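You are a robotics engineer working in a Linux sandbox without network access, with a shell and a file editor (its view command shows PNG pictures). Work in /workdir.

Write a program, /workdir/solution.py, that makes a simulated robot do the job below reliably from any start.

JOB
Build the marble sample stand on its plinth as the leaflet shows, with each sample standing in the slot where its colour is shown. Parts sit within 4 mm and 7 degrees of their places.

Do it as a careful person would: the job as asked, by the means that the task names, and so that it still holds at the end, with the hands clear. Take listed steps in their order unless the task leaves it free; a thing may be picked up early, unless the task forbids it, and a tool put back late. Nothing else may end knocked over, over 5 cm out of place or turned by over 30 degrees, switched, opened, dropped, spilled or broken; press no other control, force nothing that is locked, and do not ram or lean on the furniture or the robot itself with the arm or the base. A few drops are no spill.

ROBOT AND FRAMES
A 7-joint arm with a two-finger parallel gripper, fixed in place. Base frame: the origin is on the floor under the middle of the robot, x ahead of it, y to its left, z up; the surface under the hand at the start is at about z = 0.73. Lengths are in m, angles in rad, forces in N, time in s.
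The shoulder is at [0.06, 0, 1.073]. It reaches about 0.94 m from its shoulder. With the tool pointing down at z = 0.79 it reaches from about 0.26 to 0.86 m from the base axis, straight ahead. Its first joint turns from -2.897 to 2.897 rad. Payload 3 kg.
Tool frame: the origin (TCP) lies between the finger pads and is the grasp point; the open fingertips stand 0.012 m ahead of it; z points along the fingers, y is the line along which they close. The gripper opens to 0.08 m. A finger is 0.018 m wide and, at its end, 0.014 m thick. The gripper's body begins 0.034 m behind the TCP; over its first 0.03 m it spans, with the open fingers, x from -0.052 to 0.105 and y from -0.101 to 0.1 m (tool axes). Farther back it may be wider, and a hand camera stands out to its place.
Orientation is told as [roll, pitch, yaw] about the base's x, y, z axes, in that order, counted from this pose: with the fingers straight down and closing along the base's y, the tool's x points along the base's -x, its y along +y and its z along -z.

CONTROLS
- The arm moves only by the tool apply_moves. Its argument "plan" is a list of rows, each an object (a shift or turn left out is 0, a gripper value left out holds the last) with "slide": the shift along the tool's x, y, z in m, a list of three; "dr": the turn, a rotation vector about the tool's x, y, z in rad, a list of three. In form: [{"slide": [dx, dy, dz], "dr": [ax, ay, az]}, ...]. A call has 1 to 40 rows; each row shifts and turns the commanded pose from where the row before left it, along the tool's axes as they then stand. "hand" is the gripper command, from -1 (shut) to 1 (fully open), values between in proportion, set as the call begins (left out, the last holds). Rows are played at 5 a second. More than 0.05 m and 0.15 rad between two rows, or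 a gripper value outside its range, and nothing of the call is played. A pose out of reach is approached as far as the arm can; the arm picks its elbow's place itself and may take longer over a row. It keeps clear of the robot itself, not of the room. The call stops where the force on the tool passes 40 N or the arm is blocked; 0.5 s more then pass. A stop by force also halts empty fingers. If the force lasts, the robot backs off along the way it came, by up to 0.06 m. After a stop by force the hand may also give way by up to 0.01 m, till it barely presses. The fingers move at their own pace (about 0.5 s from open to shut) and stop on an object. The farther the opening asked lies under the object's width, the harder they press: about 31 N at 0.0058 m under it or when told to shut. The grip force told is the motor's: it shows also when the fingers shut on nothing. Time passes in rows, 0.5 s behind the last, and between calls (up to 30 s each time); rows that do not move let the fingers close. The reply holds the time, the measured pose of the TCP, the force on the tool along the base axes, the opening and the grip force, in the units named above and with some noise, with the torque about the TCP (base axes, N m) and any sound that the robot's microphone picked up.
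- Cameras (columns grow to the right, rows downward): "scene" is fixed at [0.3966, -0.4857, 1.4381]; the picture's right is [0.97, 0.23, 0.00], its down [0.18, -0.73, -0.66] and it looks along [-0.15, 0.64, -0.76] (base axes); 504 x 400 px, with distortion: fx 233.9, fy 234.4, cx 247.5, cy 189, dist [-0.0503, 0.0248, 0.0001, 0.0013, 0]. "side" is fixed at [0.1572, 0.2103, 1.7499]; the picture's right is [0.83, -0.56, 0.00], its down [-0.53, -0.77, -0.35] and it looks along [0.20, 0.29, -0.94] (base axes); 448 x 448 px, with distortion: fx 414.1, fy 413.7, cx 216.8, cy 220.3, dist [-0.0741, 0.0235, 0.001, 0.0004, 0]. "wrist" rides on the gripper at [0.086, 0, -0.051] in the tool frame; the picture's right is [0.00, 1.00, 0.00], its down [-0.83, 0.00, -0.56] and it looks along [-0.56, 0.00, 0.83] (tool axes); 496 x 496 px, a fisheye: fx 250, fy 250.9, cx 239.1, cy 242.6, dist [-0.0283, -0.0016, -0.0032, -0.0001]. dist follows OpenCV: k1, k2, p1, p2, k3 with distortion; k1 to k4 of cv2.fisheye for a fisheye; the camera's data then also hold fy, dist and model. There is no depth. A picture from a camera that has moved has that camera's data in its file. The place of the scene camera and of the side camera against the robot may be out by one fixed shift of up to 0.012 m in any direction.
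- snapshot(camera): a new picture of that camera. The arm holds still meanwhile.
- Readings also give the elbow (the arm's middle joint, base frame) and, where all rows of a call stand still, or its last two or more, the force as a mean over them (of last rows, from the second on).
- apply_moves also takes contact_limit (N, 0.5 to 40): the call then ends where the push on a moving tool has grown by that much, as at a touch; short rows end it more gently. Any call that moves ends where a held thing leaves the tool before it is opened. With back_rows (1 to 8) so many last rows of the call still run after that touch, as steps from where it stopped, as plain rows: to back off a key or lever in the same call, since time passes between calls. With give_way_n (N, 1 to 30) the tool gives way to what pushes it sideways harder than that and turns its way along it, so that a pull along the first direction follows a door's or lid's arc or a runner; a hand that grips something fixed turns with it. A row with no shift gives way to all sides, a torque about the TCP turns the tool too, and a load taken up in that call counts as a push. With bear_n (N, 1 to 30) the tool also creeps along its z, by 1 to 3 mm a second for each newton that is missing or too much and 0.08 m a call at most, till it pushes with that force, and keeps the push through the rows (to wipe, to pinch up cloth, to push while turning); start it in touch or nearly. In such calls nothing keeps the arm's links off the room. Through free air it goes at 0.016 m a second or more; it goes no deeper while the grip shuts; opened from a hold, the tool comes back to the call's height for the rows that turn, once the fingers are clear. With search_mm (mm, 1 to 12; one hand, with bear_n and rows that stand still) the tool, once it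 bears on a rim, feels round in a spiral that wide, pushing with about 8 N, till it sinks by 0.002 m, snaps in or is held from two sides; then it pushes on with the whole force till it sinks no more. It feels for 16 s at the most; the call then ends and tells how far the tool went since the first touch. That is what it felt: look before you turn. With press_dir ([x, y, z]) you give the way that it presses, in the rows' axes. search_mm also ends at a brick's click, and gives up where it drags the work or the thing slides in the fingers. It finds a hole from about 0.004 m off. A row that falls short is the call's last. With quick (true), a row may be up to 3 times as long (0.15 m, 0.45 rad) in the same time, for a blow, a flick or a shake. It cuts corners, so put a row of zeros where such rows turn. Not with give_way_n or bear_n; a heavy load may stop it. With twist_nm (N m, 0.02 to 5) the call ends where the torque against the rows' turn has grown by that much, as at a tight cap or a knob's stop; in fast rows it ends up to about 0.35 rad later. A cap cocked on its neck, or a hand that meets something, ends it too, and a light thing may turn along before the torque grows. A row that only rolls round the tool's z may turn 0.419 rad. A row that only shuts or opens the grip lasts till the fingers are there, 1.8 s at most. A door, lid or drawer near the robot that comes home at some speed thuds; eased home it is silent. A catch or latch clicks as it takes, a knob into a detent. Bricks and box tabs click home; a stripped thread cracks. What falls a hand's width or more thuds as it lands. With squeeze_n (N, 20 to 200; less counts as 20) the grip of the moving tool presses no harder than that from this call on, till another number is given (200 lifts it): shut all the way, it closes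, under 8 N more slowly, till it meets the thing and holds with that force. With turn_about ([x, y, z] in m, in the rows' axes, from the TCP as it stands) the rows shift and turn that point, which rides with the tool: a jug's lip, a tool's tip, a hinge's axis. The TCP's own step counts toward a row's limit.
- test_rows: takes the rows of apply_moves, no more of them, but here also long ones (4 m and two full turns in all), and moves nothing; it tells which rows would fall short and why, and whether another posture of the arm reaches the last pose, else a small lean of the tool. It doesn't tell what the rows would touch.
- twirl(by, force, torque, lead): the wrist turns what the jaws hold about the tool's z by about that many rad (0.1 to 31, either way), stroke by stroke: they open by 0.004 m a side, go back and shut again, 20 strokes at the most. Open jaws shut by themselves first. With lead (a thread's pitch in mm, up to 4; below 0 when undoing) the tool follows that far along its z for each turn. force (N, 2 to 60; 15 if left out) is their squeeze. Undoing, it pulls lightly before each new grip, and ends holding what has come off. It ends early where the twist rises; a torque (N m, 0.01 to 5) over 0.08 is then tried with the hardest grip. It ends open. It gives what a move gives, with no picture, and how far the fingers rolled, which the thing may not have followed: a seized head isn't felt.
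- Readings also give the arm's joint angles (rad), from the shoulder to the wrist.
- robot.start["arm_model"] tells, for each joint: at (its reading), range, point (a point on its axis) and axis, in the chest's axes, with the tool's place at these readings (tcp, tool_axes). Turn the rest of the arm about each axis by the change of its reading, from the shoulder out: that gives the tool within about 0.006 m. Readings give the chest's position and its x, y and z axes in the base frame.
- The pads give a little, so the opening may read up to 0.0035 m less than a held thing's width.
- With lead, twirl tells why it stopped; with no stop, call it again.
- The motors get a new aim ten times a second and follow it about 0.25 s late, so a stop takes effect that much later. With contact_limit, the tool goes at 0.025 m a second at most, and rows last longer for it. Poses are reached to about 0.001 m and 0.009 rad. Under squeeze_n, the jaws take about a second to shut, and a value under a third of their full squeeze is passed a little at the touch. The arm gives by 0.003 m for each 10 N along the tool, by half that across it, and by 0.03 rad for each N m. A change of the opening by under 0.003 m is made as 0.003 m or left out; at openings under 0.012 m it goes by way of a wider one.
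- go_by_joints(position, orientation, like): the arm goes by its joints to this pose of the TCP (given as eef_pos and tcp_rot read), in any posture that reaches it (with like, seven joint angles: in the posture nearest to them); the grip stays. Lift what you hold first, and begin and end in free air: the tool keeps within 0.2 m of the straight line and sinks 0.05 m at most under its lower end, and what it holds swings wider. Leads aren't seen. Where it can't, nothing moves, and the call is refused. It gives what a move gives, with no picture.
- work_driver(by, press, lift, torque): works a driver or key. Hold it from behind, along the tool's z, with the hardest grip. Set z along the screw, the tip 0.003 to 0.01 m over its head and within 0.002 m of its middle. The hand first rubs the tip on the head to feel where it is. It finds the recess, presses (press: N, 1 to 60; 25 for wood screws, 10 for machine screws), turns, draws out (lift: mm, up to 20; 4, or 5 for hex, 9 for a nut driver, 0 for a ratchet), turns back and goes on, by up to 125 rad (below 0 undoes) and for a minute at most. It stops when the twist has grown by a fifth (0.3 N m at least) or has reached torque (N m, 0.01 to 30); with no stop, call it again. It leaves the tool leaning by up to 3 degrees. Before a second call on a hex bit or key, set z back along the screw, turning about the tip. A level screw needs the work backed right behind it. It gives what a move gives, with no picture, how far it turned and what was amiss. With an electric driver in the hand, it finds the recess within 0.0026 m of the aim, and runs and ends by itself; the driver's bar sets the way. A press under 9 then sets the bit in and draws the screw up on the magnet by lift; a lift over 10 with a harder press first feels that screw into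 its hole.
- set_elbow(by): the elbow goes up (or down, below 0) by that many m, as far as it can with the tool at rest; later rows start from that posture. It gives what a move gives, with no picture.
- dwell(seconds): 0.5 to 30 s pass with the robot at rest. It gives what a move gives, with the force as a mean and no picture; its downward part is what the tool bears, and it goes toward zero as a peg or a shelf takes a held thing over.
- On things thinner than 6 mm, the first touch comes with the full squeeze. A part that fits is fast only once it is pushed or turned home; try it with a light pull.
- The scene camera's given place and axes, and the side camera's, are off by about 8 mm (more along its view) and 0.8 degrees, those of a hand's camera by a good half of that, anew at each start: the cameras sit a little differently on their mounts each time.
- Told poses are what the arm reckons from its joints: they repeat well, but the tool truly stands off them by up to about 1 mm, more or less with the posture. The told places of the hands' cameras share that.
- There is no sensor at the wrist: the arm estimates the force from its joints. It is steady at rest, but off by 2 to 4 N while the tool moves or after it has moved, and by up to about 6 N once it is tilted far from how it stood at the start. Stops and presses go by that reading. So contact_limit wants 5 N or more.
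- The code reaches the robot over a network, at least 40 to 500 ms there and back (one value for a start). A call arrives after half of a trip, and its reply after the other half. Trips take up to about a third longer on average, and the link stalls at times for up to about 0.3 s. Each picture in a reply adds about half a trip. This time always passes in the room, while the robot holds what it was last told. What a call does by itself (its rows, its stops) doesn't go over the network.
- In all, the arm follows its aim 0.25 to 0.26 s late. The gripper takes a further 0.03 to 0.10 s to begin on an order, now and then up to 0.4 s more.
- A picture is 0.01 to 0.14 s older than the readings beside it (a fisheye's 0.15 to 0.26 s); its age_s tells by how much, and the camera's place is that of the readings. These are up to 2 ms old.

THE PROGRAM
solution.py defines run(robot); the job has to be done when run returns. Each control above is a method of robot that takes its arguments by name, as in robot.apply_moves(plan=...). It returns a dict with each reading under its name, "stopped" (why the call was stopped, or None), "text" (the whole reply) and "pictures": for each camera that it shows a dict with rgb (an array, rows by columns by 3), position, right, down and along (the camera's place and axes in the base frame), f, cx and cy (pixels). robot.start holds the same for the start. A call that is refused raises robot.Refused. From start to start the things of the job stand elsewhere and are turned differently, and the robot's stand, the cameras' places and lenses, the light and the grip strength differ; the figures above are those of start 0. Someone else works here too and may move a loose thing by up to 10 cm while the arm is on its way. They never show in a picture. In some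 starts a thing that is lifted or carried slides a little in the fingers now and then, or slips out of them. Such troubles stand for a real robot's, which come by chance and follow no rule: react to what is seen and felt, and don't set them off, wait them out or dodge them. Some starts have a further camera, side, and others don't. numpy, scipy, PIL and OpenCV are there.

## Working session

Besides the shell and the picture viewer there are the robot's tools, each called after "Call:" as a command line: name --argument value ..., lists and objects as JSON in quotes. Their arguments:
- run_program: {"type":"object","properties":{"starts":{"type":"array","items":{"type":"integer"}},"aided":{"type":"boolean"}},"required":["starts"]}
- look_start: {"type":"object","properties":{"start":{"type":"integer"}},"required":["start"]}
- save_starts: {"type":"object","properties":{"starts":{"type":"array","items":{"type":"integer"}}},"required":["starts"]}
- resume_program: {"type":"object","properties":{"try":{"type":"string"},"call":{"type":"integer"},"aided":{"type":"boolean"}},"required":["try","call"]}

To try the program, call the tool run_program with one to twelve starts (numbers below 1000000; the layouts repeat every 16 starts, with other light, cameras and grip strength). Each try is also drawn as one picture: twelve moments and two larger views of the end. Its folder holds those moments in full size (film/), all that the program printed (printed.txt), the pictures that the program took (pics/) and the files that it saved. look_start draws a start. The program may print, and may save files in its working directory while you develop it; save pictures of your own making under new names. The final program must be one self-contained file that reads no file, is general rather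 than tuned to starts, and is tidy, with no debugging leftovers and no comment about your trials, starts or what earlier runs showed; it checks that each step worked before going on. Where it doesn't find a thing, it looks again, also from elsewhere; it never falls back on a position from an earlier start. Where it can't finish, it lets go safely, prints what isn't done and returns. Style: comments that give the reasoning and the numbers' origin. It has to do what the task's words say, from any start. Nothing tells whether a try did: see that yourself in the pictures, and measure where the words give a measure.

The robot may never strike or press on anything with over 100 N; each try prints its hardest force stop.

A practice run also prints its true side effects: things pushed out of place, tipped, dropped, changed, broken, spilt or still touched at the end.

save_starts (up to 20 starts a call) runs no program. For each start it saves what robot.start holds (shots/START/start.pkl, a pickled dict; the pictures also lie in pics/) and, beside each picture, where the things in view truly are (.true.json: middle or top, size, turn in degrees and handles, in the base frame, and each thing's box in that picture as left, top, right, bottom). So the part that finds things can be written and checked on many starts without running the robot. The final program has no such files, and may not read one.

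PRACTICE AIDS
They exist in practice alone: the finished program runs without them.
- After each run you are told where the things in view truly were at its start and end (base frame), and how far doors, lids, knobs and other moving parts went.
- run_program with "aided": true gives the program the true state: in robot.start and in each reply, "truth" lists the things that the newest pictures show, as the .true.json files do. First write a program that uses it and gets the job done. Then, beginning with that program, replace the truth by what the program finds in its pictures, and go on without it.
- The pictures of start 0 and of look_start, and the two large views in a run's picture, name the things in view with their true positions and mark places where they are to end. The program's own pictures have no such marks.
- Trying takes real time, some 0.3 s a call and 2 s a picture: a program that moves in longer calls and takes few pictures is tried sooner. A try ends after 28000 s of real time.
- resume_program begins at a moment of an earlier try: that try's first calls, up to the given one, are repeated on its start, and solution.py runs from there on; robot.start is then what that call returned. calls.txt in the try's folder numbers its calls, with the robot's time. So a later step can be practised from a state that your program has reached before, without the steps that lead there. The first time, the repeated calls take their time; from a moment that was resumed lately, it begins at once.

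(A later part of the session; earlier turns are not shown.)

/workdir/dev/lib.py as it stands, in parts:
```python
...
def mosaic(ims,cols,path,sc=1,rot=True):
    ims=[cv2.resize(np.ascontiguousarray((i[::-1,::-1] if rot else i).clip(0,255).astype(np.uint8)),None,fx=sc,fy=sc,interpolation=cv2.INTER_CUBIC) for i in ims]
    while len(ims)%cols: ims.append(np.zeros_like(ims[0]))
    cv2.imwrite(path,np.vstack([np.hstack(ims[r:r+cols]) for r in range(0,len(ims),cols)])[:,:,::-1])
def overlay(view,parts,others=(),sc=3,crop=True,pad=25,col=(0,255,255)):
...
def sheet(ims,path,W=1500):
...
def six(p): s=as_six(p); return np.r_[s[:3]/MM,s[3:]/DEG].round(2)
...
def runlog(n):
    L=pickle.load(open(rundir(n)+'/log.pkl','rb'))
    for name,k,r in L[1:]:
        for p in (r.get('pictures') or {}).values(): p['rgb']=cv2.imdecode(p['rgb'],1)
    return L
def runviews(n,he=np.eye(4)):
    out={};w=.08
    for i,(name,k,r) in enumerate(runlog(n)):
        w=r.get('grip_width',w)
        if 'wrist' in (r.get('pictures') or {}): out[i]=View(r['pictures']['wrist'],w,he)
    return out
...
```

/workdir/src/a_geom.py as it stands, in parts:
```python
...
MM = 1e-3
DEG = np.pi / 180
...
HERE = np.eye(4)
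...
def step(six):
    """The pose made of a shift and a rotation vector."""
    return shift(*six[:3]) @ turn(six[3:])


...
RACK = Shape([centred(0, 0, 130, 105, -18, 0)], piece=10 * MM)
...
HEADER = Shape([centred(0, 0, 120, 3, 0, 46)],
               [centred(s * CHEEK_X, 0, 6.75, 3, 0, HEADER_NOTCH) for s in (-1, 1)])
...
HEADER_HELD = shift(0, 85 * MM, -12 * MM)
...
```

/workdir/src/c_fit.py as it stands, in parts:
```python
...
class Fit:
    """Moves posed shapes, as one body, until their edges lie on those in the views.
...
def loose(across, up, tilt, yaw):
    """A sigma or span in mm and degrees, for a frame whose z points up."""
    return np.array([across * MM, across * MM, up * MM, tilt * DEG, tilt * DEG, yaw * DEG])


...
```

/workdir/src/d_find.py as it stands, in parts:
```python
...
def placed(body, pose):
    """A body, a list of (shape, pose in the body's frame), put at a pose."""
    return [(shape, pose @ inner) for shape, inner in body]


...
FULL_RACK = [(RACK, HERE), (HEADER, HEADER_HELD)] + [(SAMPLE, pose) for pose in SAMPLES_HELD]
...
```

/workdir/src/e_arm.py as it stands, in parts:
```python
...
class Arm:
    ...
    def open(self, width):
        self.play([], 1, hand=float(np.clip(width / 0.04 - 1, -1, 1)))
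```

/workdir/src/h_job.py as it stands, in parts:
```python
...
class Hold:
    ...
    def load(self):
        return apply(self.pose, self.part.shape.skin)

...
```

```bash
cd /workdir && cat src/h_job.py; cat dev/harness.py dev/x_drop.py
```

```text
def in_plane(shift_x, shift_z, degrees):
    """A slide between the pads (mm), with a turn about the line along which they close."""
    return np.array([shift_x * MM, 0, shift_z * MM, 0, degrees * DEG, 0])


class Hold:
    """A part in the fingers. `pose` is where it was last seen in the tool frame."""

    # The pads centre a part and square it up. In their plane it is where it stood, which is
    # known better in height than along the table.
    SQUARED = np.array([0, 0.3 * MM, 0, 0.3 * DEG, 0, 0.3 * DEG])
    FIRM = SQUARED + in_plane(0.6, 0.4, 0.4)
    # Its weight and the rims that it meets push it up or down and turn it, but not sideways.
    SLID = SQUARED + in_plane(0.8, 10, 10)
    SLIDES = [in_plane(0, z, degrees) for z in (0, 5, 10, -5) for degrees in (0, -4, 4, -8, 8)]

    def __init__(self, part, grip, hand):
        self.part, self.grip = part, grip
        x, _, z, _, about_y, _ = as_six(inv(hand) @ part.pose @ grip.taking)
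        self.pose = self.taken = shift(x, 0, z) @ turn(Y * about_y) @ inv(grip.tool)
        self.level = turn(Y * np.arctan2(-hand[2, 0], -hand[2, 2]))
        self.merit = 0.7

    def load(self):
        return apply(self.pose, self.part.shape.skin)

    def posed(self, view):
        return [(self.part.shape, view.hand @ self.pose)]

    def fit(self, view, others, sigma, span=None, start=(0,) * 6):
        shape, pose = self.part.shape, view.hand @ self.taken
        points = apply(pose, shape.core)
        points = points[view.open_to(points, others)]
        if len(points) < 4:
            raise Trouble("it is hidden in the fingers")
        tint = np.median(tint_of(log_light(sample_image(view.light, view.pixels(points)))), 0)
        return Fit([view], [(shape, pose)], view.hand @ self.level, sigma, others, span, start, tint)

    def measure(self, view, others):
        """Sees where the part is in the fingers. It may have slid, or been turned by a rim."""
        near = self.fit(view, others, self.FIRM)
        far = self.fit(view, others, self.SLID, in_plane(1, 3, 2))
        if max(near.merit, far.merit) < self.merit - 0.12:
            far = best_fit(self.fit(view, others, self.SLID, in_plane(1, 3, 2), start)
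                           for start in self.SLIDES)
        note("hold", near.six / loose(1, 1, 1, 1), near.support, near.merit, round(near.count), "far", far.six[[0, 2, 4]] / [MM, MM, DEG], far.merit)
        if far.merit > near.merit + 0.15:
            self.taken = inv(view.hand) @ far.move @ view.hand @ self.taken
            near = self.fit(view, others, self.FIRM)
        if near.merit < 0.25:
            raise Trouble("it doesn't show in the fingers")
        self.pose, self.merit = inv(view.hand) @ near.move @ view.hand @ self.taken, near.merit


class Job:
    """Takes the parts one by one and puts them in, checking each step."""

    # After a part has met a rim, it is aimed to one side and the other (mm); the play is 1.5 mm.
    # A cheek or a sample doesn't tell on which side it was stopped, so x and y take turns.
    SIDESTEPS = (0, 0.7, -0.7, 1.4, -1.4, 0, 2.1, -2.1, 0)
    DODGES = ((0, 0), (0, 0.8), (0, -0.8), (0.7, 0), (-0.7, 0), (0, 1.6), (0, -1.6), (1.3, 0),
              (-1.3, 0))

    def __init__(self, robot):
        self.arm = Arm(robot)
        self.bench = Bench(self.arm)
        self.centred = False

    @property
    def hold(self):
        return self.bench.hold

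    def travel(self, target, opening=None):
        """Goes to target clear of things, and sets the fingers on the way if an opening is given."""
        load = self.hold and self.hold.load()
        way = self.bench.space().route(self.arm.pose, target, opening or self.arm.width, load)
        if opening and abs(opening - self.arm.width) > 2 * MM:
            if len(way) > 1:
                self.arm.go(way.pop(0), rest=0)
            self.arm.open(opening)
        self.arm.go(*way, rest=3)

    def views_from(self, poses):
        """Yields pictures from those of the poses that the hand can get to."""
        for pose in poses:
            load = self.hold and self.hold.load()
            if reachable(pose, fold=0.28) and self.bench.space().room(pose, 0.08, load) > 15 * MM:
                try:
                    self.travel(pose, None if self.hold else 0.08)
                except Trouble:
                    self.arm.unwind()
                else:
                    yield self.bench.look()

    def views_of(self, point):
        """Yields pictures of a place on the table from several sides."""
        bearing = np.arctan2(*(point[1::-1] - SHOULDER[1::-1]))
        frame = shift(*point[:2], self.bench.table) @ turn(Z * (bearing - np.pi / 2))
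        return self.views_from(frame @ looking_at(0, 0, 20, *spot) for spot in AROUND)

    def seek(self, part):
        """Looks for a part that isn't where it should be: close by, and then all over the bench."""
        bench, views = self.bench, []
        for view in islice(self.views_of(part.middle()), 3):
            views.append(view)
            if part.base and not bench.follow(view, part.base):
                bench.relocate(view, part.base)
            if part.base is bench.plinth and bench.confirm(view, part):
                return
        if views and bench.spot(views, part, 0.25):
            return
        for spot in OVERVIEWS + FURTHER:
            # One far view gives a rough pose only, which close ones have to bear out.
            for view in self.views_from([bench.plinth.pose @ looking_at(*spot)]):
                last = part.pose
                if bench.spot([view], part, 1):
                    if bench.spot(list(islice(self.views_of(part.middle()), 3)), part, 0.2):
                        return
                    part.pose, part.base, part.lost = last, None, True
        raise Trouble("it can't be found")

    def take(self, part, grip):
        bench, arm = self.bench, self.arm
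        self.travel(over(part.pose @ grip.taking, LIFT), grip.opening)
        view = bench.look()
        # In a holder the part has only its play; seen with the holder, it is placed much better.
        if part.base and bench.follow(view, part.base):
            fit = bench.refit([view], part, part.pose, loose(0.4, 0.2, 0.2, 0.4))
        else:
            fit = bench.refit([view], part, part.pose, loose(3, 1.5, 0.3, 2), loose(4, 0, 0, 3))
        note("colour", bench.colour_shows(view, part, fit.pose))
        if fit.merit < (0.65 if part.shape is RAIL else 0.35):
            raise Trouble("it is not where it was")
        part.pose = fit.pose
        tool = part.pose @ grip.taking
        if arm.feel((over(tool, LIFT - 5 * MM), 2 * MM), (tool, 5 * MM), limit=10):
            raise Trouble("the hand met something on its way down")
        arm.play([tool], 2)
        note("at grip", six(inv(tool) @ arm.pose))
        hold = Hold(part, grip, arm.pose)
        arm.open(0)
        note("closed", arm.width * 1000, arm.force)
        # The pads give a little, so the opening may read up to 3.5 mm under the part's width.
        if not -4 * MM < arm.width - grip.width < 1.5 * MM:
            raise Trouble("the fingers did not close on it")
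        bench.hold, part.base = hold, None
        # Out along its slot, which holds it by 18 mm at most.
        if arm.feel((over(tool, 0.022), 3 * MM), limit=20):
            raise Trouble("it does not come up")
        arm.go(over(tool, 0.05), rest=1)

    def centre_on(self, view):
        """Learns from the first part held where the middle of the fingers is, across the picture."""
        fit = self.hold.fit(view, self.bench.standing(), Hold.FIRM + np.r_[3 * MM * Y, 0, 0, 0],
                            np.r_[3 * MM * Y, 0, 0, 0])
        note("centre", fit.six / loose(1, 1, 1, 1), fit.merit)
        if fit.merit > 0.6:
            aside = shift(y=fit.six[1])
            self.arm.mount, self.centred = inv(aside) @ self.arm.mount, True
            self.arm.to_camera, view.hand = self.arm.to_camera @ aside, view.hand @ aside

    def holding(self):
        return self.hold and self.arm.width > self.hold.grip.width - 4 * MM

    def see_hold(self):
        """Takes a picture, and sees in it where the part is in the fingers."""
        if not self.holding():
            raise Trouble("it has slipped out")
        view = self.bench.look()
        if not self.centred:
            self.centre_on(view)
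        self.hold.measure(view, self.bench.standing())
        return view

    def sight(self, hosts=False):
        """Sees the held part and the stand in one picture. Gives the part's pose."""
        bench, view = self.bench, self.see_hold()
        held = self.hold.posed(view)
        if not bench.follow(view, bench.plinth, held):
            return None
        # The parts that will carry it may have shifted in their own play.
        for host, _ in self.hold.part.seats * hosts:
            if host.base:
                fit = bench.refit([view], host, host.pose, loose(0.5, 0.05, 0.1, 0.3), held=held)
                if fit.merit > 0.55 and fit.count > 15:
                    host.pose = fit.pose
        return held[0][1]

    def come_over(self, part):
        """Brings the held part over its seat, and finds the stand again if that has been moved."""
        self.see_hold()
        for _ in range(2):
            self.travel(raised(part.goal(), SINK[part.shape] + 0.02) @ inv(self.hold.pose))
            if self.sight(hosts=True) is not None:
                return
            for view in islice(self.views_of(self.bench.plinth.middle()), 1):
                self.bench.relocate(view, self.bench.plinth, self.hold.posed(view))
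        raise Trouble("the stand is not where it was")

    def line_up(self, part, hover):
        """Holds the part at a pose counted from its place. Gives how much too high it ends up."""
        wanted = apply(hover, CORNERS[part.shape]) - CORNERS[part.shape]
        # The arm lands within about 0.3 mm, so a closer landing is waited for a few times only.
        for allowed in (0.45, 0.5, 0.6, 0.7, 0.8, 1.0, 1.5):
            self.arm.settle(part.goal() @ hover @ inv(self.hold.pose))
            pose = self.sight()
            if pose is not None:
                misses = part.misses(pose) - wanted
                note("off", misses.mean(0) * 1000, np.abs(misses[:, :2]).max(0) * 1000)
                if np.abs(misses[:, :2]).max() < allowed * MM:
                    return misses[:, 2].mean()
        raise Trouble("it can't be lined up with its seat")

    def lower(self, part, dodge, force):
        """One try at putting the held part in. Gives its corners' heights over the floor."""
        arm, dodge, short = self.arm, shift(*np.array(dodge) * MM), self.hold.grip.short
        hover, *way = [dodge @ pose for pose in WAYS_IN[part.shape]]
        too_high = self.line_up(part, hover)
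        goal = part.goal()
        tool = inv(hover) @ inv(goal) @ arm.target
        # Aimed 2 mm past the floor, it is pressed home.
        for k, pose in enumerate(way + [raised(dodge, short or -2 * MM)]):
            if arm.feel((goal @ raised(pose, -too_high) @ tool, 1.2 * MM), limit=force) and k == 0:
                break
        if part.shape is SAMPLE:
            if part.misses(arm.pose @ self.hold.pose)[:, 2].mean() > max(short + MM, 5 * MM):
                note("search")
                arm.search()
        # A part that rests on a rim by one end turns in the fingers and is hardly felt.
        pose = self.sight()
        return part.misses(arm.pose @ self.hold.pose if pose is None else pose)[:, 2]

    def put_in(self, part):
        short, stops = self.hold.grip.short, [0, 0]
        self.come_over(part)
        for attempt, dodge in enumerate(self.DODGES):
            if part.shape in NOTCH:
                dodge = [self.SIDESTEPS[n] for n in stops]
            heights = self.lower(part, dodge, 7 + attempt)
            note("down", part.name, bool(self.arm.stopped), heights * 1000, dodge, self.arm.force)
            if heights.max() < (short + 1.5 * MM if short else 3 * MM):
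                break
            # In its seats but short by a notch's depth, a part has missed along its length.
            if part.shape in NOTCH:
                stops[int(abs(heights.max() - SINK[part.shape] + NOTCH[part.shape]) < 3 * MM)] += 1
            self.arm.go(raised(self.arm.pose, SINK[part.shape] + 5 * MM - heights.min()),
                        spacing=5 * MM)
        else:
            raise Trouble("it does not go in")
        self.release(part.goal())
        part.base = self.bench.plinth
        view = self.bench.look()
        if not (self.bench.follow(view, part.base) and self.bench.confirm(view, part)):
            self.seek(part)

    def release(self, place):
        """Opens the fingers by 3 mm a side and draws them up."""
        hold, self.bench.hold = self.hold, None
        hold.part.pose, hold.part.lost = place, True
        self.arm.open(hold.grip.release)
        self.arm.go(over(self.arm.pose, LIFT + 5 * MM), spacing=0.015)

    def set_down(self, place):
        """Puts the held part down. It may have slid, so the table is felt for."""
        arm, tool = self.arm, place @ inv(self.hold.pose)
        self.travel(raised(tool, 0.035))
        if not self.holding():
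            raise Trouble("it has slipped out")
        if not arm.feel((raised(tool, 0.012), 2.5 * MM), (raised(tool, -0.012), 1.2 * MM), limit=8):
            raise Trouble("the table was not felt under it")
        note("set down", (arm.pose[2, 3] - tool[2, 3]) * 1000, bool(arm.stopped))
        self.release(place)

    def let_go(self):
        """Frees the hand after a trouble: what it still holds is put down on the table."""
        arm, bench, hold = self.arm, self.bench, self.hold
        if self.holding():
            # It may sit in a slot, and not as was thought, so it first goes straight up.
            if bench.space().room(arm.pose, arm.width, hold.load()) < 15 * MM:
                arm.feel((over(arm.pose, 0.05), 4 * MM), limit=20)
            space, part, to_tool = bench.space(), hold.part, inv(hold.pose)
            places = (place for rest in RESTS[part.shape]
                      for place in space.ways_down(part, to_tool, hold.grip.release,
                                                   bench.free_places(part, rest)))
            for place in islice(places, 0, 12, 4):
                with suppress(Trouble):
                    return self.set_down(place)
        if self.holding():
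            arm.feel((raised(arm.pose, bench.table - arm.pose[2, 3]), 2 * MM), limit=8)
            return self.release(arm.pose @ hold.pose)
        if hold:
            # It has fallen from the hand.
            pose, bench.hold = arm.pose @ hold.pose, None
            hold.part.pose = raised(pose, bench.table - apply(pose, hold.part.shape.skin)[:, 2].min())
        if bench.space().room(arm.pose, arm.width) < 10 * MM:
            arm.open(arm.width + 6 * MM)
            arm.go(over(arm.pose, LIFT), spacing=0.015)

    def build(self, part):
        """Brings one part into the stand, whatever has become of it. False if that fails."""
        bench, troubles = self.bench, 0
        for _ in range(12):
            grip = None
            try:
                if part.lost:
                    self.seek(part)
                if part.base is bench.plinth:
                    return True
                if any(host is part for other in bench.group(bench.plinth) for host, _ in other.seats):
                    raise Trouble("it is out of place, but other parts stand on it")
                grip, place = bench.plan(part)
                note("grip", part.name, grip.cost, six(grip.tool @ DOWN), six(grip.rock)[3], grip.short * 1000, np.array(wrist(part.pose @ grip.taking)), place is not None and six(place))
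                self.take(part, grip)
                if place is None:
                    self.put_in(part)
                else:
                    self.set_down(place)
            except Trouble as trouble:
                print(f"The {part.name}: {trouble}.")
                note("TROUBLE", part.name, trouble, (self.arm.stopped or "")[:60], self.arm.width * 1000)
                with suppress(Trouble):
                    self.let_go()
                self.arm.unwind()
                part.lost = True
                part.failed_grips += [grip] if grip else []
                # With no grip to try, one more look is all that can help.
                troubles += grip is None
                if troubles == 2:
                    break
        return False

    def inspect(self):
        """Looks at the stand from the front and both sides. Parts not seen in it count as lost."""
        bench = self.bench
        doubtful = [part for part in bench.parts if part.base is bench.plinth]
        for view in self.views_from(bench.plinth.pose @ looking_at(*spot) for spot in INSPECTION):
            if not bench.follow(view, bench.plinth):
                bench.relocate(view, bench.plinth)
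            doubtful = [part for part in doubtful if not bench.confirm(view, part)]
            if not doubtful:
                break
        for part in doubtful:
            part.lost = True

    def missing(self):
        return [part for part in self.bench.parts if part.lost or part.base is not self.bench.plinth]

    def do(self, picture):
        self.bench.survey(picture)
        for _ in range(3):
            # A sample that can't be got at may be easier once the others have left the rack.
            for part in self.missing():
                if not self.build(part) and part.shape is not SAMPLE:
                    raise Trouble(f"the {part.name} could not be put in")
            self.inspect()
            if not self.missing():
                return
        raise Trouble("not all of the parts could be put in")


def run(robot):
    job = Job(robot)
    try:
        job.do(robot.start["pictures"]["wrist"])
        print("The stand is built, and every part was seen in its place.")
    except (Trouble, robot.Refused) as trouble:
        with suppress(Trouble, robot.Refused):
            job.let_go()
        left = ", ".join(part.name for part in job.missing()) or "all of the parts"
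        print(f"Stopped, since {trouble}. Not in place: {left}.")


# ---- dev harness (never in the final file)
import pickle as _pickle, time as _time, traceback as _tb
_run = run
class _Spy:
    def __init__(s, robot):
        s._r = robot; s.start = robot.start; s.Refused = robot.Refused; s.log = [('start', {}, robot.start)]
    def __getattr__(s, name):
        f = getattr(s._r, name)
        def call(**k):
            r = f(**k)
            q = dict(r)
            if q.get('pictures'):
                q['pictures'] = {c: dict(p, rgb=cv2.imencode('.png', np.asarray(p['rgb'], np.uint8))[1]) for c, p in q['pictures'].items()}
            s.log.append((name, k, q))
            return r
        return call
_notes = []
def note(*a):
    _notes.append('[%d] ' % (len(_spy.log) - 1) + ' '.join(str(np.round(x, 2).tolist()) if isinstance(x, (np.ndarray, float)) else str(x) for x in a))
def six(p):
    s = as_six(p); return np.r_[s[:3] / MM, s[3:] / DEG].round(2)
_spots = []; _spot, _like, _look = Bench.spot, like, Arm.look
def like(tone, scatter):
    f = _like(tone, scatter); f.args = (tone, scatter); return f
def _newlook(self, picture=None):
    v = _look(self, picture); v.idx = len(_spy.log) - 1; return v
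def _newspot(self, views, part, radius):
    _spots.append(dict(i=len(_spy.log) - 1, part=part.name, radius=radius, table=self.table,
        views=[(v.idx, v.camera.copy(), v.hand.copy(), v.hand_boxes, v.table) for v in views],
        things=[(t.name, t.pose.copy(), t.base and t.base.name, t.lost, getattr(t.looks, 'args', None), t.home and t.home[1]) for t in self.things]))
    return _spot(self, views, part, radius)
Bench.spot, Arm.look = _newspot, _newlook
def run(robot):
    del _spots[:]
    global _spy
    _spy = _Spy(robot); del _notes[:]
    t = _time.process_time()
    try:
        _run(_spy)
    except Exception:
        note(_tb.format_exc()); print(_tb.format_exc()[-600:])
    finally:
        note('cpu', _time.process_time() - t)
        _pickle.dump(_spy.log, open('log.pkl', 'wb'))
        _pickle.dump(_spots, open('spots.pkl', 'wb'))
        open('notes.txt', 'w').write('\n'.join(_notes) + '\n')

# ---- dev: lets parts fall on purpose, to practise the recovery
import os as _os
DROP = %s      # part indices to drop, index after which to stop, share of drops in carry
_rng = np.random.default_rng(int.from_bytes(_os.urandom(4), 'little'))
_st = {'job': None, 'todo': {}, 'armed': None}
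_play, _take, _build = Arm.play, Job.take, Job.build
class _Done(BaseException): pass
def _newtake(self, part, grip):
    k = self.bench.parts.index(part)
    _st['job'] = self; _st['armed'] = None
    if k in DROP[0] and k not in _st['todo'] and _rng.random() < DROP[3]:
        _st['todo'][k] = 1
        _st['armed'] = dict(kind='carry' if _rng.random() < DROP[2] else 'lift', h=_rng.uniform(.022, .05), rows=int(_rng.integers(2, 11)), z0=None)
    elif k in DROP[0]: _st['todo'][k] = 1
    return _take(self, part, grip)
def _newplay(self, poses, rest=0, **o):
    a = _st['armed']; job = _st['job']
    if a and job.hold and len(poses) and 'contact_limit' not in o:
        if a['kind'] == 'lift':
            _play(self, between(self.target, raised(self.target, a['h'] - .022)))
            more = between(self.target, raised(self.target, .015))
        elif a['z0'] is None:
            a['z0'] = 1
            return _play(self, poses, rest, **o)
        else:
            n = min(a['rows'], len(poses) - 1)
            _play(self, poses[:n]); more = poses[n:n + 2]
        _st['armed'] = None
        note('DROP', job.hold.part.name, a['kind'], a['h'] * 1000, a['rows'], six(self.pose @ job.hold.pose))
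        _play(self, more, 1, hand=float(np.clip((self.width + .006) / .04 - 1, -1, 1)))
        _play(self, [], 2, hand=-1)
        self.stopped = 'dev drop: the held thing left the tool'
        return False
    return _play(self, poses, rest, **o)
def _newbuild(self, part):
    if self.bench.parts.index(part) > DROP[1]: raise _Done()
    return _build(self, part)
Arm.play, Job.take, Job.build = _newplay, _newtake, _newbuild
_run0 = run
def run(robot):
    _st.update(job=None, todo={}, armed=None)
    try: _run0(robot)
    except _Done: print('dev: done')
```

```bash
cd /workdir; cat dev/ed.py dev/n.sh dev/check.py; W=170 dev/n.sh 020_start116 0 9999 'header|TROUBLE|DROP|hold|off' | tail -70
```

```text
def sub(f,a,b):
    s=open(f).read(); assert s.count(a)==1,(f,a,s.count(a)); open(f,'w').write(s.replace(a,b))
def cut(f,a,b,new):
    s=open(f).read(); i=s.index(a); j=s.index(b,i) if b else len(s); open(f,'w').write(s[:i]+new+s[j:])
G,V,C,D,A,P,B,J=['/workdir/src/%s.py'%n for n in 'a_geom b_view c_fit d_find e_arm f_plan g_bench h_job'.split()]
#!/bin/bash
# dev/n.sh RUN FROM TO [grep]
awk -v a=$2 -v b=$3 '{n=$1; gsub(/[\[\]]/,"",n); if (n+0>=a && n+0<=b) print}' /workdir/runs/$(printf %03d ${1%_*})_start${1#*_}/notes.txt | grep -E "${4:-.}" | sed 's/, / /g; s/sample of the //; s/-0\.0\b/0/g; s/\.0\b//g' | cut -c1-${W:-170}
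exec(open('/workdir/dev/lib.py').read())
# usage: check.py RUN : final errors from the last truth, slides and slips seen in the truth
T={'black':(-62,-58,765),'yellow':(0,-58,765),'green':(62,-58,765),'red':(-62,-12,807),'white':(0,-12,807),'blue':(62,-12,807),'brown':(-62,34,849),'pink':(0,34,849),'grey':(62,34,849),'header':(0,66,903)}
def tool(r):
    R=np.eye(4);R[:3,:3]=Rotation.from_euler('xyz',r['tcp_rot']).as_matrix();return shift(*r['eef_pos'])@R@DOWN
for d in sorted(glob.glob('/workdir/runs/%03d_start*'%int(sys.argv[1])),key=lambda d:int(d.split('start')[-1])):
    L=pickle.load(open(d+'/log.pkl','rb'));ev=[];ref=None;n0=0
    for i,(n,k,r) in enumerate(L):
        if 'eef_pos' not in r or 'truth' not in r: continue
        if k.get('hand',0)>-1 and 'hand' in k: ref=None
        if r.get('stopped') and 'left the tool' in r['stopped']:
            t=[t for t in r['truth'] if t['name']==nm];t=min(t,key=lambda t:np.linalg.norm(np.array(t['centre'])-r['eef_pos'])) if t else {}
            ev.append('[%d] SLIP %s (+%d calls, up %.0f) -> %s tilt %s'%(i,nm.split()[0],i-n0,(r['eef_pos'][2]-z0)*1000,t.get('centre'),t.get('tilt')));ref=None
        if k.get('hand')==-1 and r['grip_width']>.003:
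            t=min([t for t in r['truth'] if 'holder' not in t['name'] and 'plinth' not in t['name']],key=lambda t:np.linalg.norm(np.array(t['centre'])-r['eef_pos']))
            nm=t['name'];ref=apply(inv(tool(r)),np.array(t['centre']));n0=i;z0=r['eef_pos'][2];tl=t['tilt']
        elif ref is not None:
            ts=[t for t in r['truth'] if t['name']==nm]
            if ts:
                ps=[apply(inv(tool(r)),np.array(t['centre'])) for t in ts];j=np.argmin([np.linalg.norm(p-ref) for p in ps]);p=ps[j]
                if np.linalg.norm(p-ref)>.002 and np.linalg.norm(p-ref)<.05:
                    ev.append('[%d] slide %s (+%d%s) %s tilt %s>%s'%(i,nm.split()[0],i-n0,' feel' if 'contact_limit' in k else '',((p-ref)*1000).round(1),tl,ts[j]['tilt']));ref=p
                tl=ts[j]['tilt']
    last={}
    for n,k,r in L[-6:]:
        for t in r.get('truth',[]): last.setdefault(t['name'],{})[tuple(np.round(t['centre'],2))]=t
    bad=[];worst=0
    if 'stand plinth' in last:
        p=list(last['stand plinth'].values())[-1];F=inv(shift(*p['centre'][:2])@turn(Z*p['yaw']*DEG))
        for nm,want in [(k,[v]) for k,v in T.items()]+[('stepped',[(-104,20,823),(104,20,823)]),('rail',[(0,-12,782),(0,34,824)])]:
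            got=[apply(F,np.array(t['centre']))*1000 for n,ts in last.items() if nm in n for t in ts.values()]
            for w in want:
                e=min([np.linalg.norm(g-w) for g in got],default=99)
                if e>4: bad.append(nm)
                else: worst=max(worst,e)
    N=open(d+'/notes.txt').read()
    print(d.split('/')[-1],'calls',len(L),'worst %.1f'%worst,'BAD' if bad else 'ok',len(bad) or '','downs',N.count('] down '),'troubles',N.count('TROUBLE'))
    for e in ev: print('    ',e)awk: fatal: cannot open file `/workdir/runs/016_startstart116/notes.txt' for reading: No such file or directory
```

```bash
cd /workdir && W=170 dev/n.sh 20_116 0 9999 'header|TROUBLE|DROP|hold|off' | grep -v 'refit\|spot' | awk '/DROP/{f=1} f' | head -60
```

```text
[143] DROP header carry 28.32 4 [745.56 290.49 932.88 -0.07 -0.11 -104.09]
[145] TROUBLE header the arm was stopped on its way (dev drop: the held thing left the tool) dev drop: the held thing left the tool 0
[152] found header 0.34 rack [745.08 288.58 738.14 -0.06 -0.03 -104.01] [745.1 288.6 761.14]
[152] grip header 0 [45 0 36 0 0 180] 0 0 [0.64 0.78 -0.98] False
[161] hold [0.01 -0.08 0.25 0.27 -0.03 0.02] 0.58 0.34 60 far [-0.14 2.95 3.3] 0.5
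[163] hold [-0.08 0 0.09 0.23 -0.16 -0.05] 0.57 0.48 54 far [-0.32 0.3 -0.28] 0.47
[165] hold [-0.01 0 0.12 0.2 -0.1 -0.07] 0.57 0.48 54 far [-0.25 0.37 -0.17] 0.43
[165] off [-0.64 -0.23 0.14] [0.66 0.85]
[167] hold [-0.06 -0.05 0.1 0.24 -0.18 -0.03] 0.59 0.5 54 far [-0.27 0.25 -0.26] 0.5
[167] off [-0.22 -0.29 -0.21] [0.24 0.88]
[169] hold [-0.12 -0.1 0.04 0.29 -0.31 0.05] 0.59 0.47 54 far [-0.36 0.13 -0.35] 0.48
[169] off [0.34 0.26 0.36] [0.35 0.95]
[171] hold [-0.06 -0.03 -0.02 0.25 -0.17 -0.05] 0.57 0.45 54 far [-0.32 0.28 -0.37] 0.42
[171] off [-0.06 0.04 0.08] [0.07 0.46]
[179] hold [-0.16 -0.15 -0.14 0.24 0.01 -0.12] 0.54 0.44 54 far [-0.3 -0.39 -0.24] 0.47
[179] down header True [9.5 12.5] [0 0] [1.9 0.9 1.6]
[182] hold [-0.14 -0.08 -0.33 0.24 -0.16 0.05] 0.62 0.51 55 far [-0.34 -0.78 -0.29] 0.53
[182] off [-0.93 -0.8 0.51] [0.95 1.2]
[184] hold [-0.21 -0.07 -0.19 0.12 -0.1 0.07] 0.59 0.47 55 far [-0.34 -0.62 -0.22] 0.42
[184] off [0.81 -0.62 -0.1] [0.83 1.13]
[186] hold [-0.16 -0.03 -0.22 0.13 -0.04 0.01] 0.61 0.51 55 far [-0.38 -0.67 -0.3] 0.52
[186] off [-0.52 -0.64 0.16] [0.54 1.23]
[188] hold [-0.13 -0.08 -0.23 0.17 -0.09 0.04] 0.6 0.52 55 far [-0.38 -0.57 -0.37] 0.54
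[188] off [0.45 0.46 0.82] [0.46 0.84]
[190] hold [-0.16 -0.04 -0.15 0.23 -0.09 -0.01] 0.61 0.53 55 far [-0.32 -0.49 -0.34] 0.56
[190] off [-0.15 -0.01 0.05] [0.16 0.27]
[198] hold [0.06 0 0.03 -0.36 -0.04 0.27] 0.31 0.19 55 far [0.11 -3.28 4.35] 0.43
[198] down header True [3.69 21.34] [0.7 0] [0.3 1.5 2.5]
[201] hold [0.01 0.08 0.12 -0.13 0.33 0.07] 0.53 0.28 58 far [0.19 0.46 0.63] 0.36
[201] off [2.35 -0.02 -1.18] [2.38 0.03]
[203] hold [0.13 -0.05 0.13 0.02 0.37 -0.16] 0.51 0.31 56 far [0 0.72 0.67] 0.35
[203] off [0.14 0.49 -0.5] [0.16 0.78]
[205] hold [0.17 -0.08 0.4 0.17 0.23 -0.16] 0.51 0.31 56 far [-0.03 0.56 0.69] 0.36
[205] off [-0.51 0.24 -0.23] [0.53 0.52]
[213] hold [-0.01 -0.11 0.38 0.37 0.11 -0.17] 0.54 0.35 56 far [-0.26 0.78 0.25] 0.37
[213] down header True [10.75 12.32] [-0.7 0] [3.3 -1.2 2.6]
[216] hold [-0.02 -0.07 0.23 0.03 0.11 -0.13] 0.59 0.35 56 far [-0.12 0.48 0.31] 0.35
[216] off [-0.81 -1.69 0.89] [0.83 1.69]
[218] hold [-0.14 0.07 -0.12 -0.32 0.28 -0.03] 0.6 0.36 58 far [-0.21 1.28 0.35] 0.34
[218] off [0.11 -1.39 -0.53] [0.13 1.42]
[220] hold [-0.06 -0.1 0.19 0.17 0.08 -0.17] 0.56 0.34 58 far [-0.39 1.63 0.05] 0.29
[220] off [-0.2 0.18 -0.69] [0.21 0.56]
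[228] hold [-0.04 0.04 -0.15 -0.09 -0.16 0.28] 0.36 0.21 58 far [-0.23 3.72 -0.57] 0.33
[228] TROUBLE header it doesn't show in the fingers stopped in row 12: the force on the tool changed by as much  5.6
[240] found header 0.39 None [485.72 0.03 734.11 -0.41 -0.06 -89.98] [485.8 0.15 757.11]
[240] grip header 0.67 [45 0 36 15.69 0 179.32] 0 0 [0.36 0.24 -1.79] False
[249] hold [-0.35 -0.03 0.68 -0.02 0.01 0.01] 0.78 0.66 52 far [-0.58 0.83 0.03] 0.66
[251] hold [-0.14 0.01 0.43 -0.04 0.02 0.04] 0.67 0.58 53 far [-0.5 0.76 0.06] 0.62
[253] hold [-0.19 0 0.45 -0.01 0.01 0.02] 0.69 0.58 52 far [-0.5 0.67 0.05] 0.6
[253] off [-0.77 -0.21 0.03] [0.77 0.65]
[255] hold [-0.17 -0.02 0.51 0.02 -0.02 0.02] 0.7 0.61 52 far [-0.45 0.69 0.01] 0.6
[255] off [-0.54 -0.13 0.35] [0.55 0.51]
[257] hold [-0.27 -0.02 0.59 -0.04 0.06 0.02] 0.74 0.61 52 far [-0.58 0.83 0.05] 0.63
[257] off [0.25 0.32 -0.19] [0.26 0.85]
[259] hold [-0.18 -0.02 0.5 0 0.01 0.03] 0.73 0.63 52 far [-0.47 0.74 0.06] 0.65
[259] off [0.16 0 0.44] [0.17 0.34]
[267] hold [-0.26 -0.05 0.63 0.11 -0.17 0.06] 0.73 0.6 52 far [-0.6 0.89 -0.13] 0.6
[267] down header False [-0.95 0.02] [0 0] [4.2 1.8 6.3]
[270] confirm header 0.34 0.74 [-0.1 0.5 5.79]
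[273] confirm header 0.66 0.61 [-0.96 1.64 -0.19]
```

```bash
cd /workdir && cat dev/lib.py | head -50; python - <<'E'
exec(open('dev/lib.py').read())
L=pickle.load(open('runs/020_start116/log.pkl','rb'))
for i in (0,140,150,152,154,155,156,157,158,161,171,179,190,198,213):
    r=L[i][2]
    for t in r.get('truth',[]):
        if 'header' in t['name']: print(i,L[i][0],t['centre'],t['yaw'],t['tilt'],np.round(r.get('eef_pos',0),4))
E
W=170 dev/n.sh 20_116 135 161 'header|follow|colour|at grip'| grep -v 'spot'|tail -22
```

```text
import glob,os,pickle,json,sys
_src=''.join(open(f).read() for f in sorted(glob.glob('/workdir/src/[a-y]_*.py')))
exec(compile(_src,'src','exec'))
np.set_printoptions(suppress=True,linewidth=200,precision=3)
sys.path.insert(0,'/workdir')
def start(i): return pickle.load(open(f'/workdir/shots/{i}/start.pkl','rb'))
def truth(i):
    cwd=os.getcwd(); os.chdir('/workdir'); import truthtab; t=truthtab.things(i%16); os.chdir(cwd); return t
def tpose(t,z):
    return shift(t['centre'][0],t['centre'][1],z)@turn(Z*t['yaw']*DEG)
def mosaic(ims,cols,path,sc=1,rot=True):
    ims=[cv2.resize(np.ascontiguousarray((i[::-1,::-1] if rot else i).clip(0,255).astype(np.uint8)),None,fx=sc,fy=sc,interpolation=cv2.INTER_CUBIC) for i in ims]
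    while len(ims)%cols: ims.append(np.zeros_like(ims[0]))
    cv2.imwrite(path,np.vstack([np.hstack(ims[r:r+cols]) for r in range(0,len(ims),cols)])[:,:,::-1])
def overlay(view,parts,others=(),sc=3,crop=True,pad=25,col=(0,255,255)):
    e=Edges(view,parts,others,3)
    im=cv2.resize(((view.rgb/255)**0.75*255).clip(0,255).astype(np.uint8),None,fx=sc,fy=sc,interpolation=cv2.INTER_CUBIC)
    m,miss=agreement(e.place,e.quality,np.zeros(len(e.place)),1.5)
    for p,q in zip(e.pixels,m):
        cv2.circle(im,tuple(np.rint(((p+.5)*sc-.5)*8).astype(int).tolist()),8,(0,255,0) if q>.4 else (255,255,0) if q>.15 else (255,0,0),-1,cv2.LINE_AA,3)
    if crop and len(e.pixels):
        a=(e.pixels.min(0)-pad).clip(0).astype(int)*sc;b=(e.pixels.max(0)+pad).astype(int)*sc
        im=im[a[1]:b[1],a[0]:b[0]]
    return im[::-1,::-1]
def sheet(ims,path,W=1500):
    rows=[];row=[];w=0
    for i in ims:
        if row and w+i.shape[1]>W: rows.append(row);row=[];w=0
        row.append(i);w+=i.shape[1]+4
    rows.append(row);out=[]
    W=max(sum(i.shape[1]+4 for i in r) for r in rows)
    for r in rows:
        h=max(i.shape[0] for i in r)+4;c=np.zeros((h,W,3),np.uint8);x=0
        for i in r: c[:i.shape[0],x:x+i.shape[1]]=i;x+=i.shape[1]+4
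        out.append(c)
    cv2.imwrite(path,np.vstack(out)[:,:,::-1])
def six(p): s=as_six(p); return np.r_[s[:3]/MM,s[3:]/DEG].round(2)
def note(*a): print(' '.join(str(np.round(x, 2).tolist()) if isinstance(x, (np.ndarray, float)) else str(x) for x in a))
def rundir(n): return glob.glob('/workdir/runs/%03d_start%s'%(int(str(n).split('_')[0]),(str(n).split('_')+['*'])[1]))[0]
def runlog(n):
    L=pickle.load(open(rundir(n)+'/log.pkl','rb'))
    for name,k,r in L[1:]:
        for p in (r.get('pictures') or {}).values(): p['rgb']=cv2.imdecode(p['rgb'],1)
    return L
def runviews(n,he=np.eye(4)):
    out={};w=.08
    for i,(name,k,r) in enumerate(runlog(n)):
        w=r.get('grip_width',w)
        if 'wrist' in (r.get('pictures') or {}): out[i]=View(r['pictures']['wrist'],w,he)
    return out
0 start [0.744, 0.29, 0.759] -104.0 0 [ 0.446 -0.269  1.047]
140 apply_moves [0.744, 0.29, 0.781] -104.0 0 [0.734 0.246 0.796]
150 snapshot [0.745, 0.29, 0.759] -104.0 0 0
152 snapshot [0.745, 0.29, 0.759] -104.0 0 0
154 apply_moves [0.745, 0.29, 0.759] -104.0 0 [0.733 0.245 0.814]
155 snapshot [0.745, 0.29, 0.759] -104.0 0 0
156 apply_moves [0.745, 0.29, 0.759] -104.0 0 [0.734 0.246 0.774]
157 apply_moves [0.745, 0.29, 0.759] -104.0 0 [0.734 0.246 0.773]
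158 apply_moves [0.745, 0.29, 0.759] -104.0 0 [0.734 0.246 0.774]
161 snapshot [0.745, 0.29, 0.81] -104.0 0 0
171 snapshot [0.712, 0.002, 0.941] -90.0 3 0
179 snapshot [0.712, 0.001, 0.918] -89.0 2 0
190 snapshot [0.712, -0.001, 0.939] -90.0 3 0
198 snapshot [0.713, -0.003, 0.913] -91.0 5 0
213 snapshot [0.713, 0.003, 0.916] -90.0 0 0
[136] follow rack [-0.78 0.48 0.8 -0.01 -0.06 -0.05] 0.76 0.74 369
[136] refit header [0.06 0.03 -0.03 0.01 0.02 -0.1] 0.79 0.79 64
[136] colour 0.88
[138] at grip [0.64 0.03 0.16 0.02 -0.1 -0.05]
[143] DROP header carry 28.32 4 [745.56 290.49 932.88 -0.07 -0.11 -104.09]
[145] TROUBLE header the arm was stopped on its way (dev drop: the held thing left the tool) dev drop: the held thing left the tool 0
[152] refit header [-1.31 -1.82 -2.78 0.38 -0.58 -1.84] 0.64 0.46 212
[152] refit header [0.12 0.66 -0.6 -0.13 -0.08 -0.33] 0.87 0.82 201
[152] refit header [0.22 1.13 -3.9 2.76 -0.04 -0.01] 0.87 0.81 201
[152] refit header [0.19 1.11 -3.85 2.65 -0.06 0] 0.8 0.62 202
[152] refit header [1.88 -0.86 -4.14 -3.98 -1.23 -0.21] 0.87 0.84 201
[152] refit header [1.91 -0.85 -4.09 -3.93 -1.22 -0.22] 0.8 0.62 202
[152] refit header [-1.64 1.44 -2.53 -0.13 -0.24 -1.28] 0.35 0.31 12
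[152] refit header [0.24 0.64 -1.01 -1.33 1.7 -1.22] 0.41 0.4 26
[152] found header 0.34 rack [745.08 288.58 738.14 -0.06 -0.03 -104.01] [745.1 288.6 761.14]
[152] grip header 0 [45 0 36 0 0 180] 0 0 [0.64 0.78 -0.98] False
[155] follow rack [0.19 -0.09 0.02 0 -0.01 -0.04] 0.74 0.7 367
[155] refit header [0.28 0 -0.04 0.05 0.05 -0.35] 0.7 0.71 64
[155] colour 0.85
[157] at grip [-0.54 -0.03 0.72 -0.22 -0.11 0.1]
```

```bash
cd /workdir && W=170 dev/n.sh 20_116 135 165 'hold|calib|centre'; W=170 dev/n.sh 20_116 0 30 'calib|centre'; python - <<'E'
exec(open('dev/lib.py').read())
L=runlog('20_116')
for i in (138,139,140,141,142,157,158,159,160): print(i,L[i][0],np.round(L[i][2].get('eef_pos',0),4), L[i][2].get('grip_width'))
V=runviews('20_116')
ims=[V[i].rgb[100:400,140:340] for i in (142,161,171,190,249,259) if i in V]
mosaic(ims,6,'pics/t.png',1.3)
E
```

```text
[142] hold [0.05 -0.01 0.26 0.07 -0.09 0] 0.8 0.67 54 far [0.15 0.25 -0.2] 0.67
[161] hold [0.01 -0.08 0.25 0.27 -0.03 0.02] 0.58 0.34 60 far [-0.14 2.95 3.3] 0.5
[163] hold [-0.08 0 0.09 0.23 -0.16 -0.05] 0.57 0.48 54 far [-0.32 0.3 -0.28] 0.47
[165] hold [-0.01 0 0.12 0.2 -0.1 -0.07] 0.57 0.48 54 far [-0.25 0.37 -0.17] 0.43
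[18] calib 8 [1.21 -1.2 8.61 0.22 -0.02 -0.24] [648.41 -1.25 753.18] 0.54
[28] centre [-0.41 0.5 0.06 0.12 -0.16 0.03] 0.5
[30] centre [-0.71 0.53 0.1 -0.06 0.04 -0.07] 0.63
138 apply_moves [0.734 0.246 0.774] 0.0179
139 apply_moves [0.734 0.246 0.774] 0.0056
140 apply_moves [0.734 0.246 0.796] 0.0056
141 apply_moves [0.734 0.247 0.824] 0.0056
142 snapshot 0 None
157 apply_moves [0.734 0.246 0.773] 0.0182
158 apply_moves [0.734 0.246 0.774] 0.0056
159 apply_moves [0.734 0.245 0.796] 0.0056
160 apply_moves [0.734 0.245 0.824] 0.0056
```

View /workdir/pics/t.png

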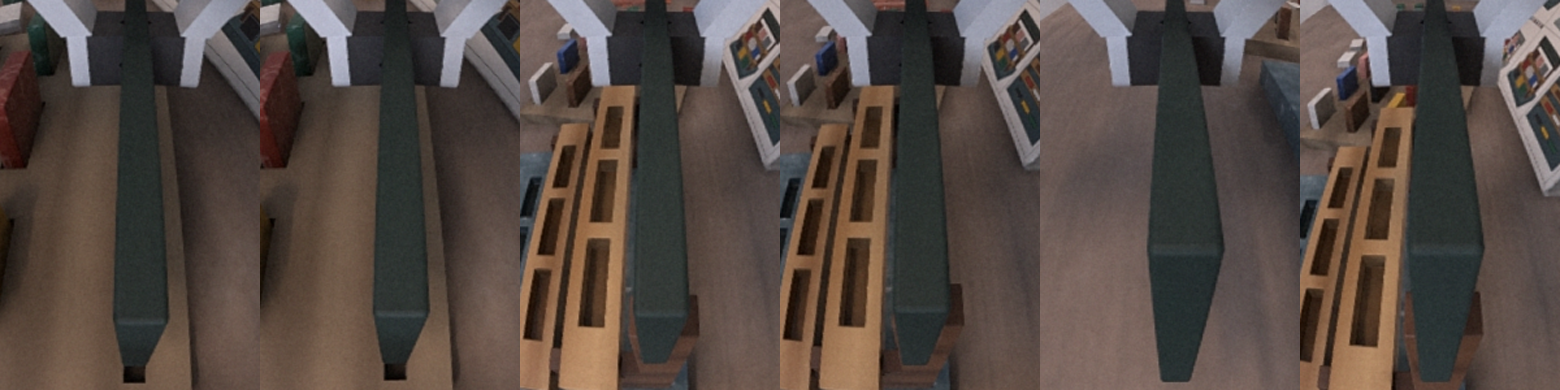

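```bash
cd /workdir && python - <<'E'
exec(open('dev/lib.py').read())
S=pickle.load(open('runs/020_start116/spots.pkl','rb'))
s=S[0]; print(s['i'],s['part'])
T={t[0]:t for t in s['things']}
he=step(np.r_[np.array([1.21,-1.2,8.61])*MM,np.array([.22,-.02,-.24])*DEG])
V=runviews('20_116',he)
rack=T['rack'][1]; print('rack',six(rack))
L=runlog('20_116')
print([t for t in L[0][2]['truth'] if 'holder' in t['name'] or 'rack' in t['name'] or 'header' in t['name']])
for i in (136,148,150,152,155):
    r=rack
    for it in range(3):
        f=Fit([V[i]],placed(FULL_RACK,r),r,loose(2,1.5,.3,.7),(),loose(2.5,1.5,0,0))
        r=f.pose
        print(i,six(r),round(f.merit,2),round(f.count), six(r@HEADER_HELD)[:3], np.sqrt(np.diag(f.cover))[:3]*1000)
    h=r@HEADER_HELD
    f=Fit([V[i]],[(HEADER,h)],h,loose(3,1,.3,1),placed([(RACK,HERE)],r),loose(3,0,0,0));print('   header alone',six(f.pose),f.merit,np.sqrt(np.diag(f.cover))[:3]*1000)
ims=[overlay(V[i],placed(FULL_RACK,rack),sc=2) for i in (136,155)]
sheet(ims,'pics/t.png',2000)
E
W=170 dev/n.sh 20_116 135 160 'follow'
```

```text
152 header
rack [ 662.62  309.18  750.16   -0.06   -0.03 -104.01]
[{'name': 'header sign', 'centre': [0.744, 0.29, 0.759], 'size': [0.24, 0.006, 0.046], 'yaw': -104.0, 'tilt': 0, 'foot_top_z': [0.736, 0.782]}, {'name': 'cheek holder', 'centre': [0.759, -0.224, 0.742], 'size': [0.12, 0.14, 0.024], 'yaw': -94.0, 'tilt': 0, 'foot_top_z': [0.73, 0.754]}]
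136 [ 662.62  309.18  750.17   -0.06   -0.03 -104.02] 0.74 371 [745.09 288.59 738.14] [0.047 0.049 0.074]
136 [ 662.62  309.18  750.17   -0.06   -0.03 -104.02] 0.75 371 [745.09 288.59 738.14] [0.047 0.049 0.074]
136 [ 662.62  309.18  750.17   -0.06   -0.03 -104.02] 0.74 371 [745.09 288.59 738.14] [0.047 0.049 0.074]
   header alone [ 745.17  288.71  737.71   -0.02    0.05 -104.12] 0.8000045588752316 [0.278 0.234 0.572]
148 [ 662.26  308.81  749.9     0.27    0.02 -103.99] 0.72 331 [744.78 288.3  738.1 ] [0.112 0.074 0.178]
148 [ 662.28  308.81  749.89    0.34    0.01 -103.98] 0.72 331 [744.81 288.31 738.16] [0.112 0.074 0.178]
148 [ 662.28  308.81  749.89    0.36   -0.01 -103.98] 0.72 331 [744.81 288.31 738.19] [0.112 0.074 0.178]
   header alone [ 745.27  288.99  737.84    0.31   -0.05 -104.09] 0.8491701452779106 [0.389 0.46  0.8  ]
150 [ 662.33  308.3   749.66   -0.03   -0.08 -104.11] 0.65 358 [744.77 287.57 737.71] [0.146 0.142 0.257]
150 [ 662.34  308.29  749.66   -0.03   -0.1  -104.11] 0.65 358 [744.78 287.56 737.75] [0.146 0.142 0.257]
150 [ 662.34  308.29  749.67   -0.03   -0.11 -104.11] 0.65 358 [744.79 287.55 737.76] [0.146 0.142 0.257]
   header alone [ 745.41  289.08  737.63   -0.05   -0.15 -104.38] 0.7871198739996288 [0.769 0.299 0.929]
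152 [ 662.3   308.83  750.18    0.45    0.05 -104.05] 0.71 307 [744.81 288.25 738.49] [0.107 0.074 0.178]
152 [ 662.29  308.8   750.19    0.55    0.05 -104.04] 0.7 307 [744.83 288.25 738.58] [0.107 0.074 0.178]
152 [ 662.29  308.8   750.19    0.57    0.04 -104.04] 0.7 307 [744.83 288.24 738.6 ] [0.107 0.073 0.178]
   header alone [ 745.19  289.39  738.46    0.59    0.05 -104.11] 0.8813132761211376 [0.467 0.391 0.727]
155 [ 662.49  309.02  750.19   -0.07   -0.04 -104.06] 0.7 370 [744.94 288.36 738.17] [0.048 0.053 0.075]
155 [ 662.49  309.02  750.2    -0.07   -0.03 -104.06] 0.69 370 [744.94 288.36 738.17] [0.049 0.053 0.075]
155 [ 662.49  309.02  750.19   -0.07   -0.04 -104.06] 0.69 370 [744.94 288.36 738.17] [0.049 0.053 0.075]
   header alone [ 745.54  289.41  737.56    0.02    0.04 -104.4 ] 0.7228823662224626 [0.3   0.231 0.598]
[136] follow rack [-0.78 0.48 0.8 -0.01 -0.06 -0.05] 0.76 0.74 369
[155] follow rack [0.19 -0.09 0.02 0 -0.01 -0.04] 0.74 0.7 367
```

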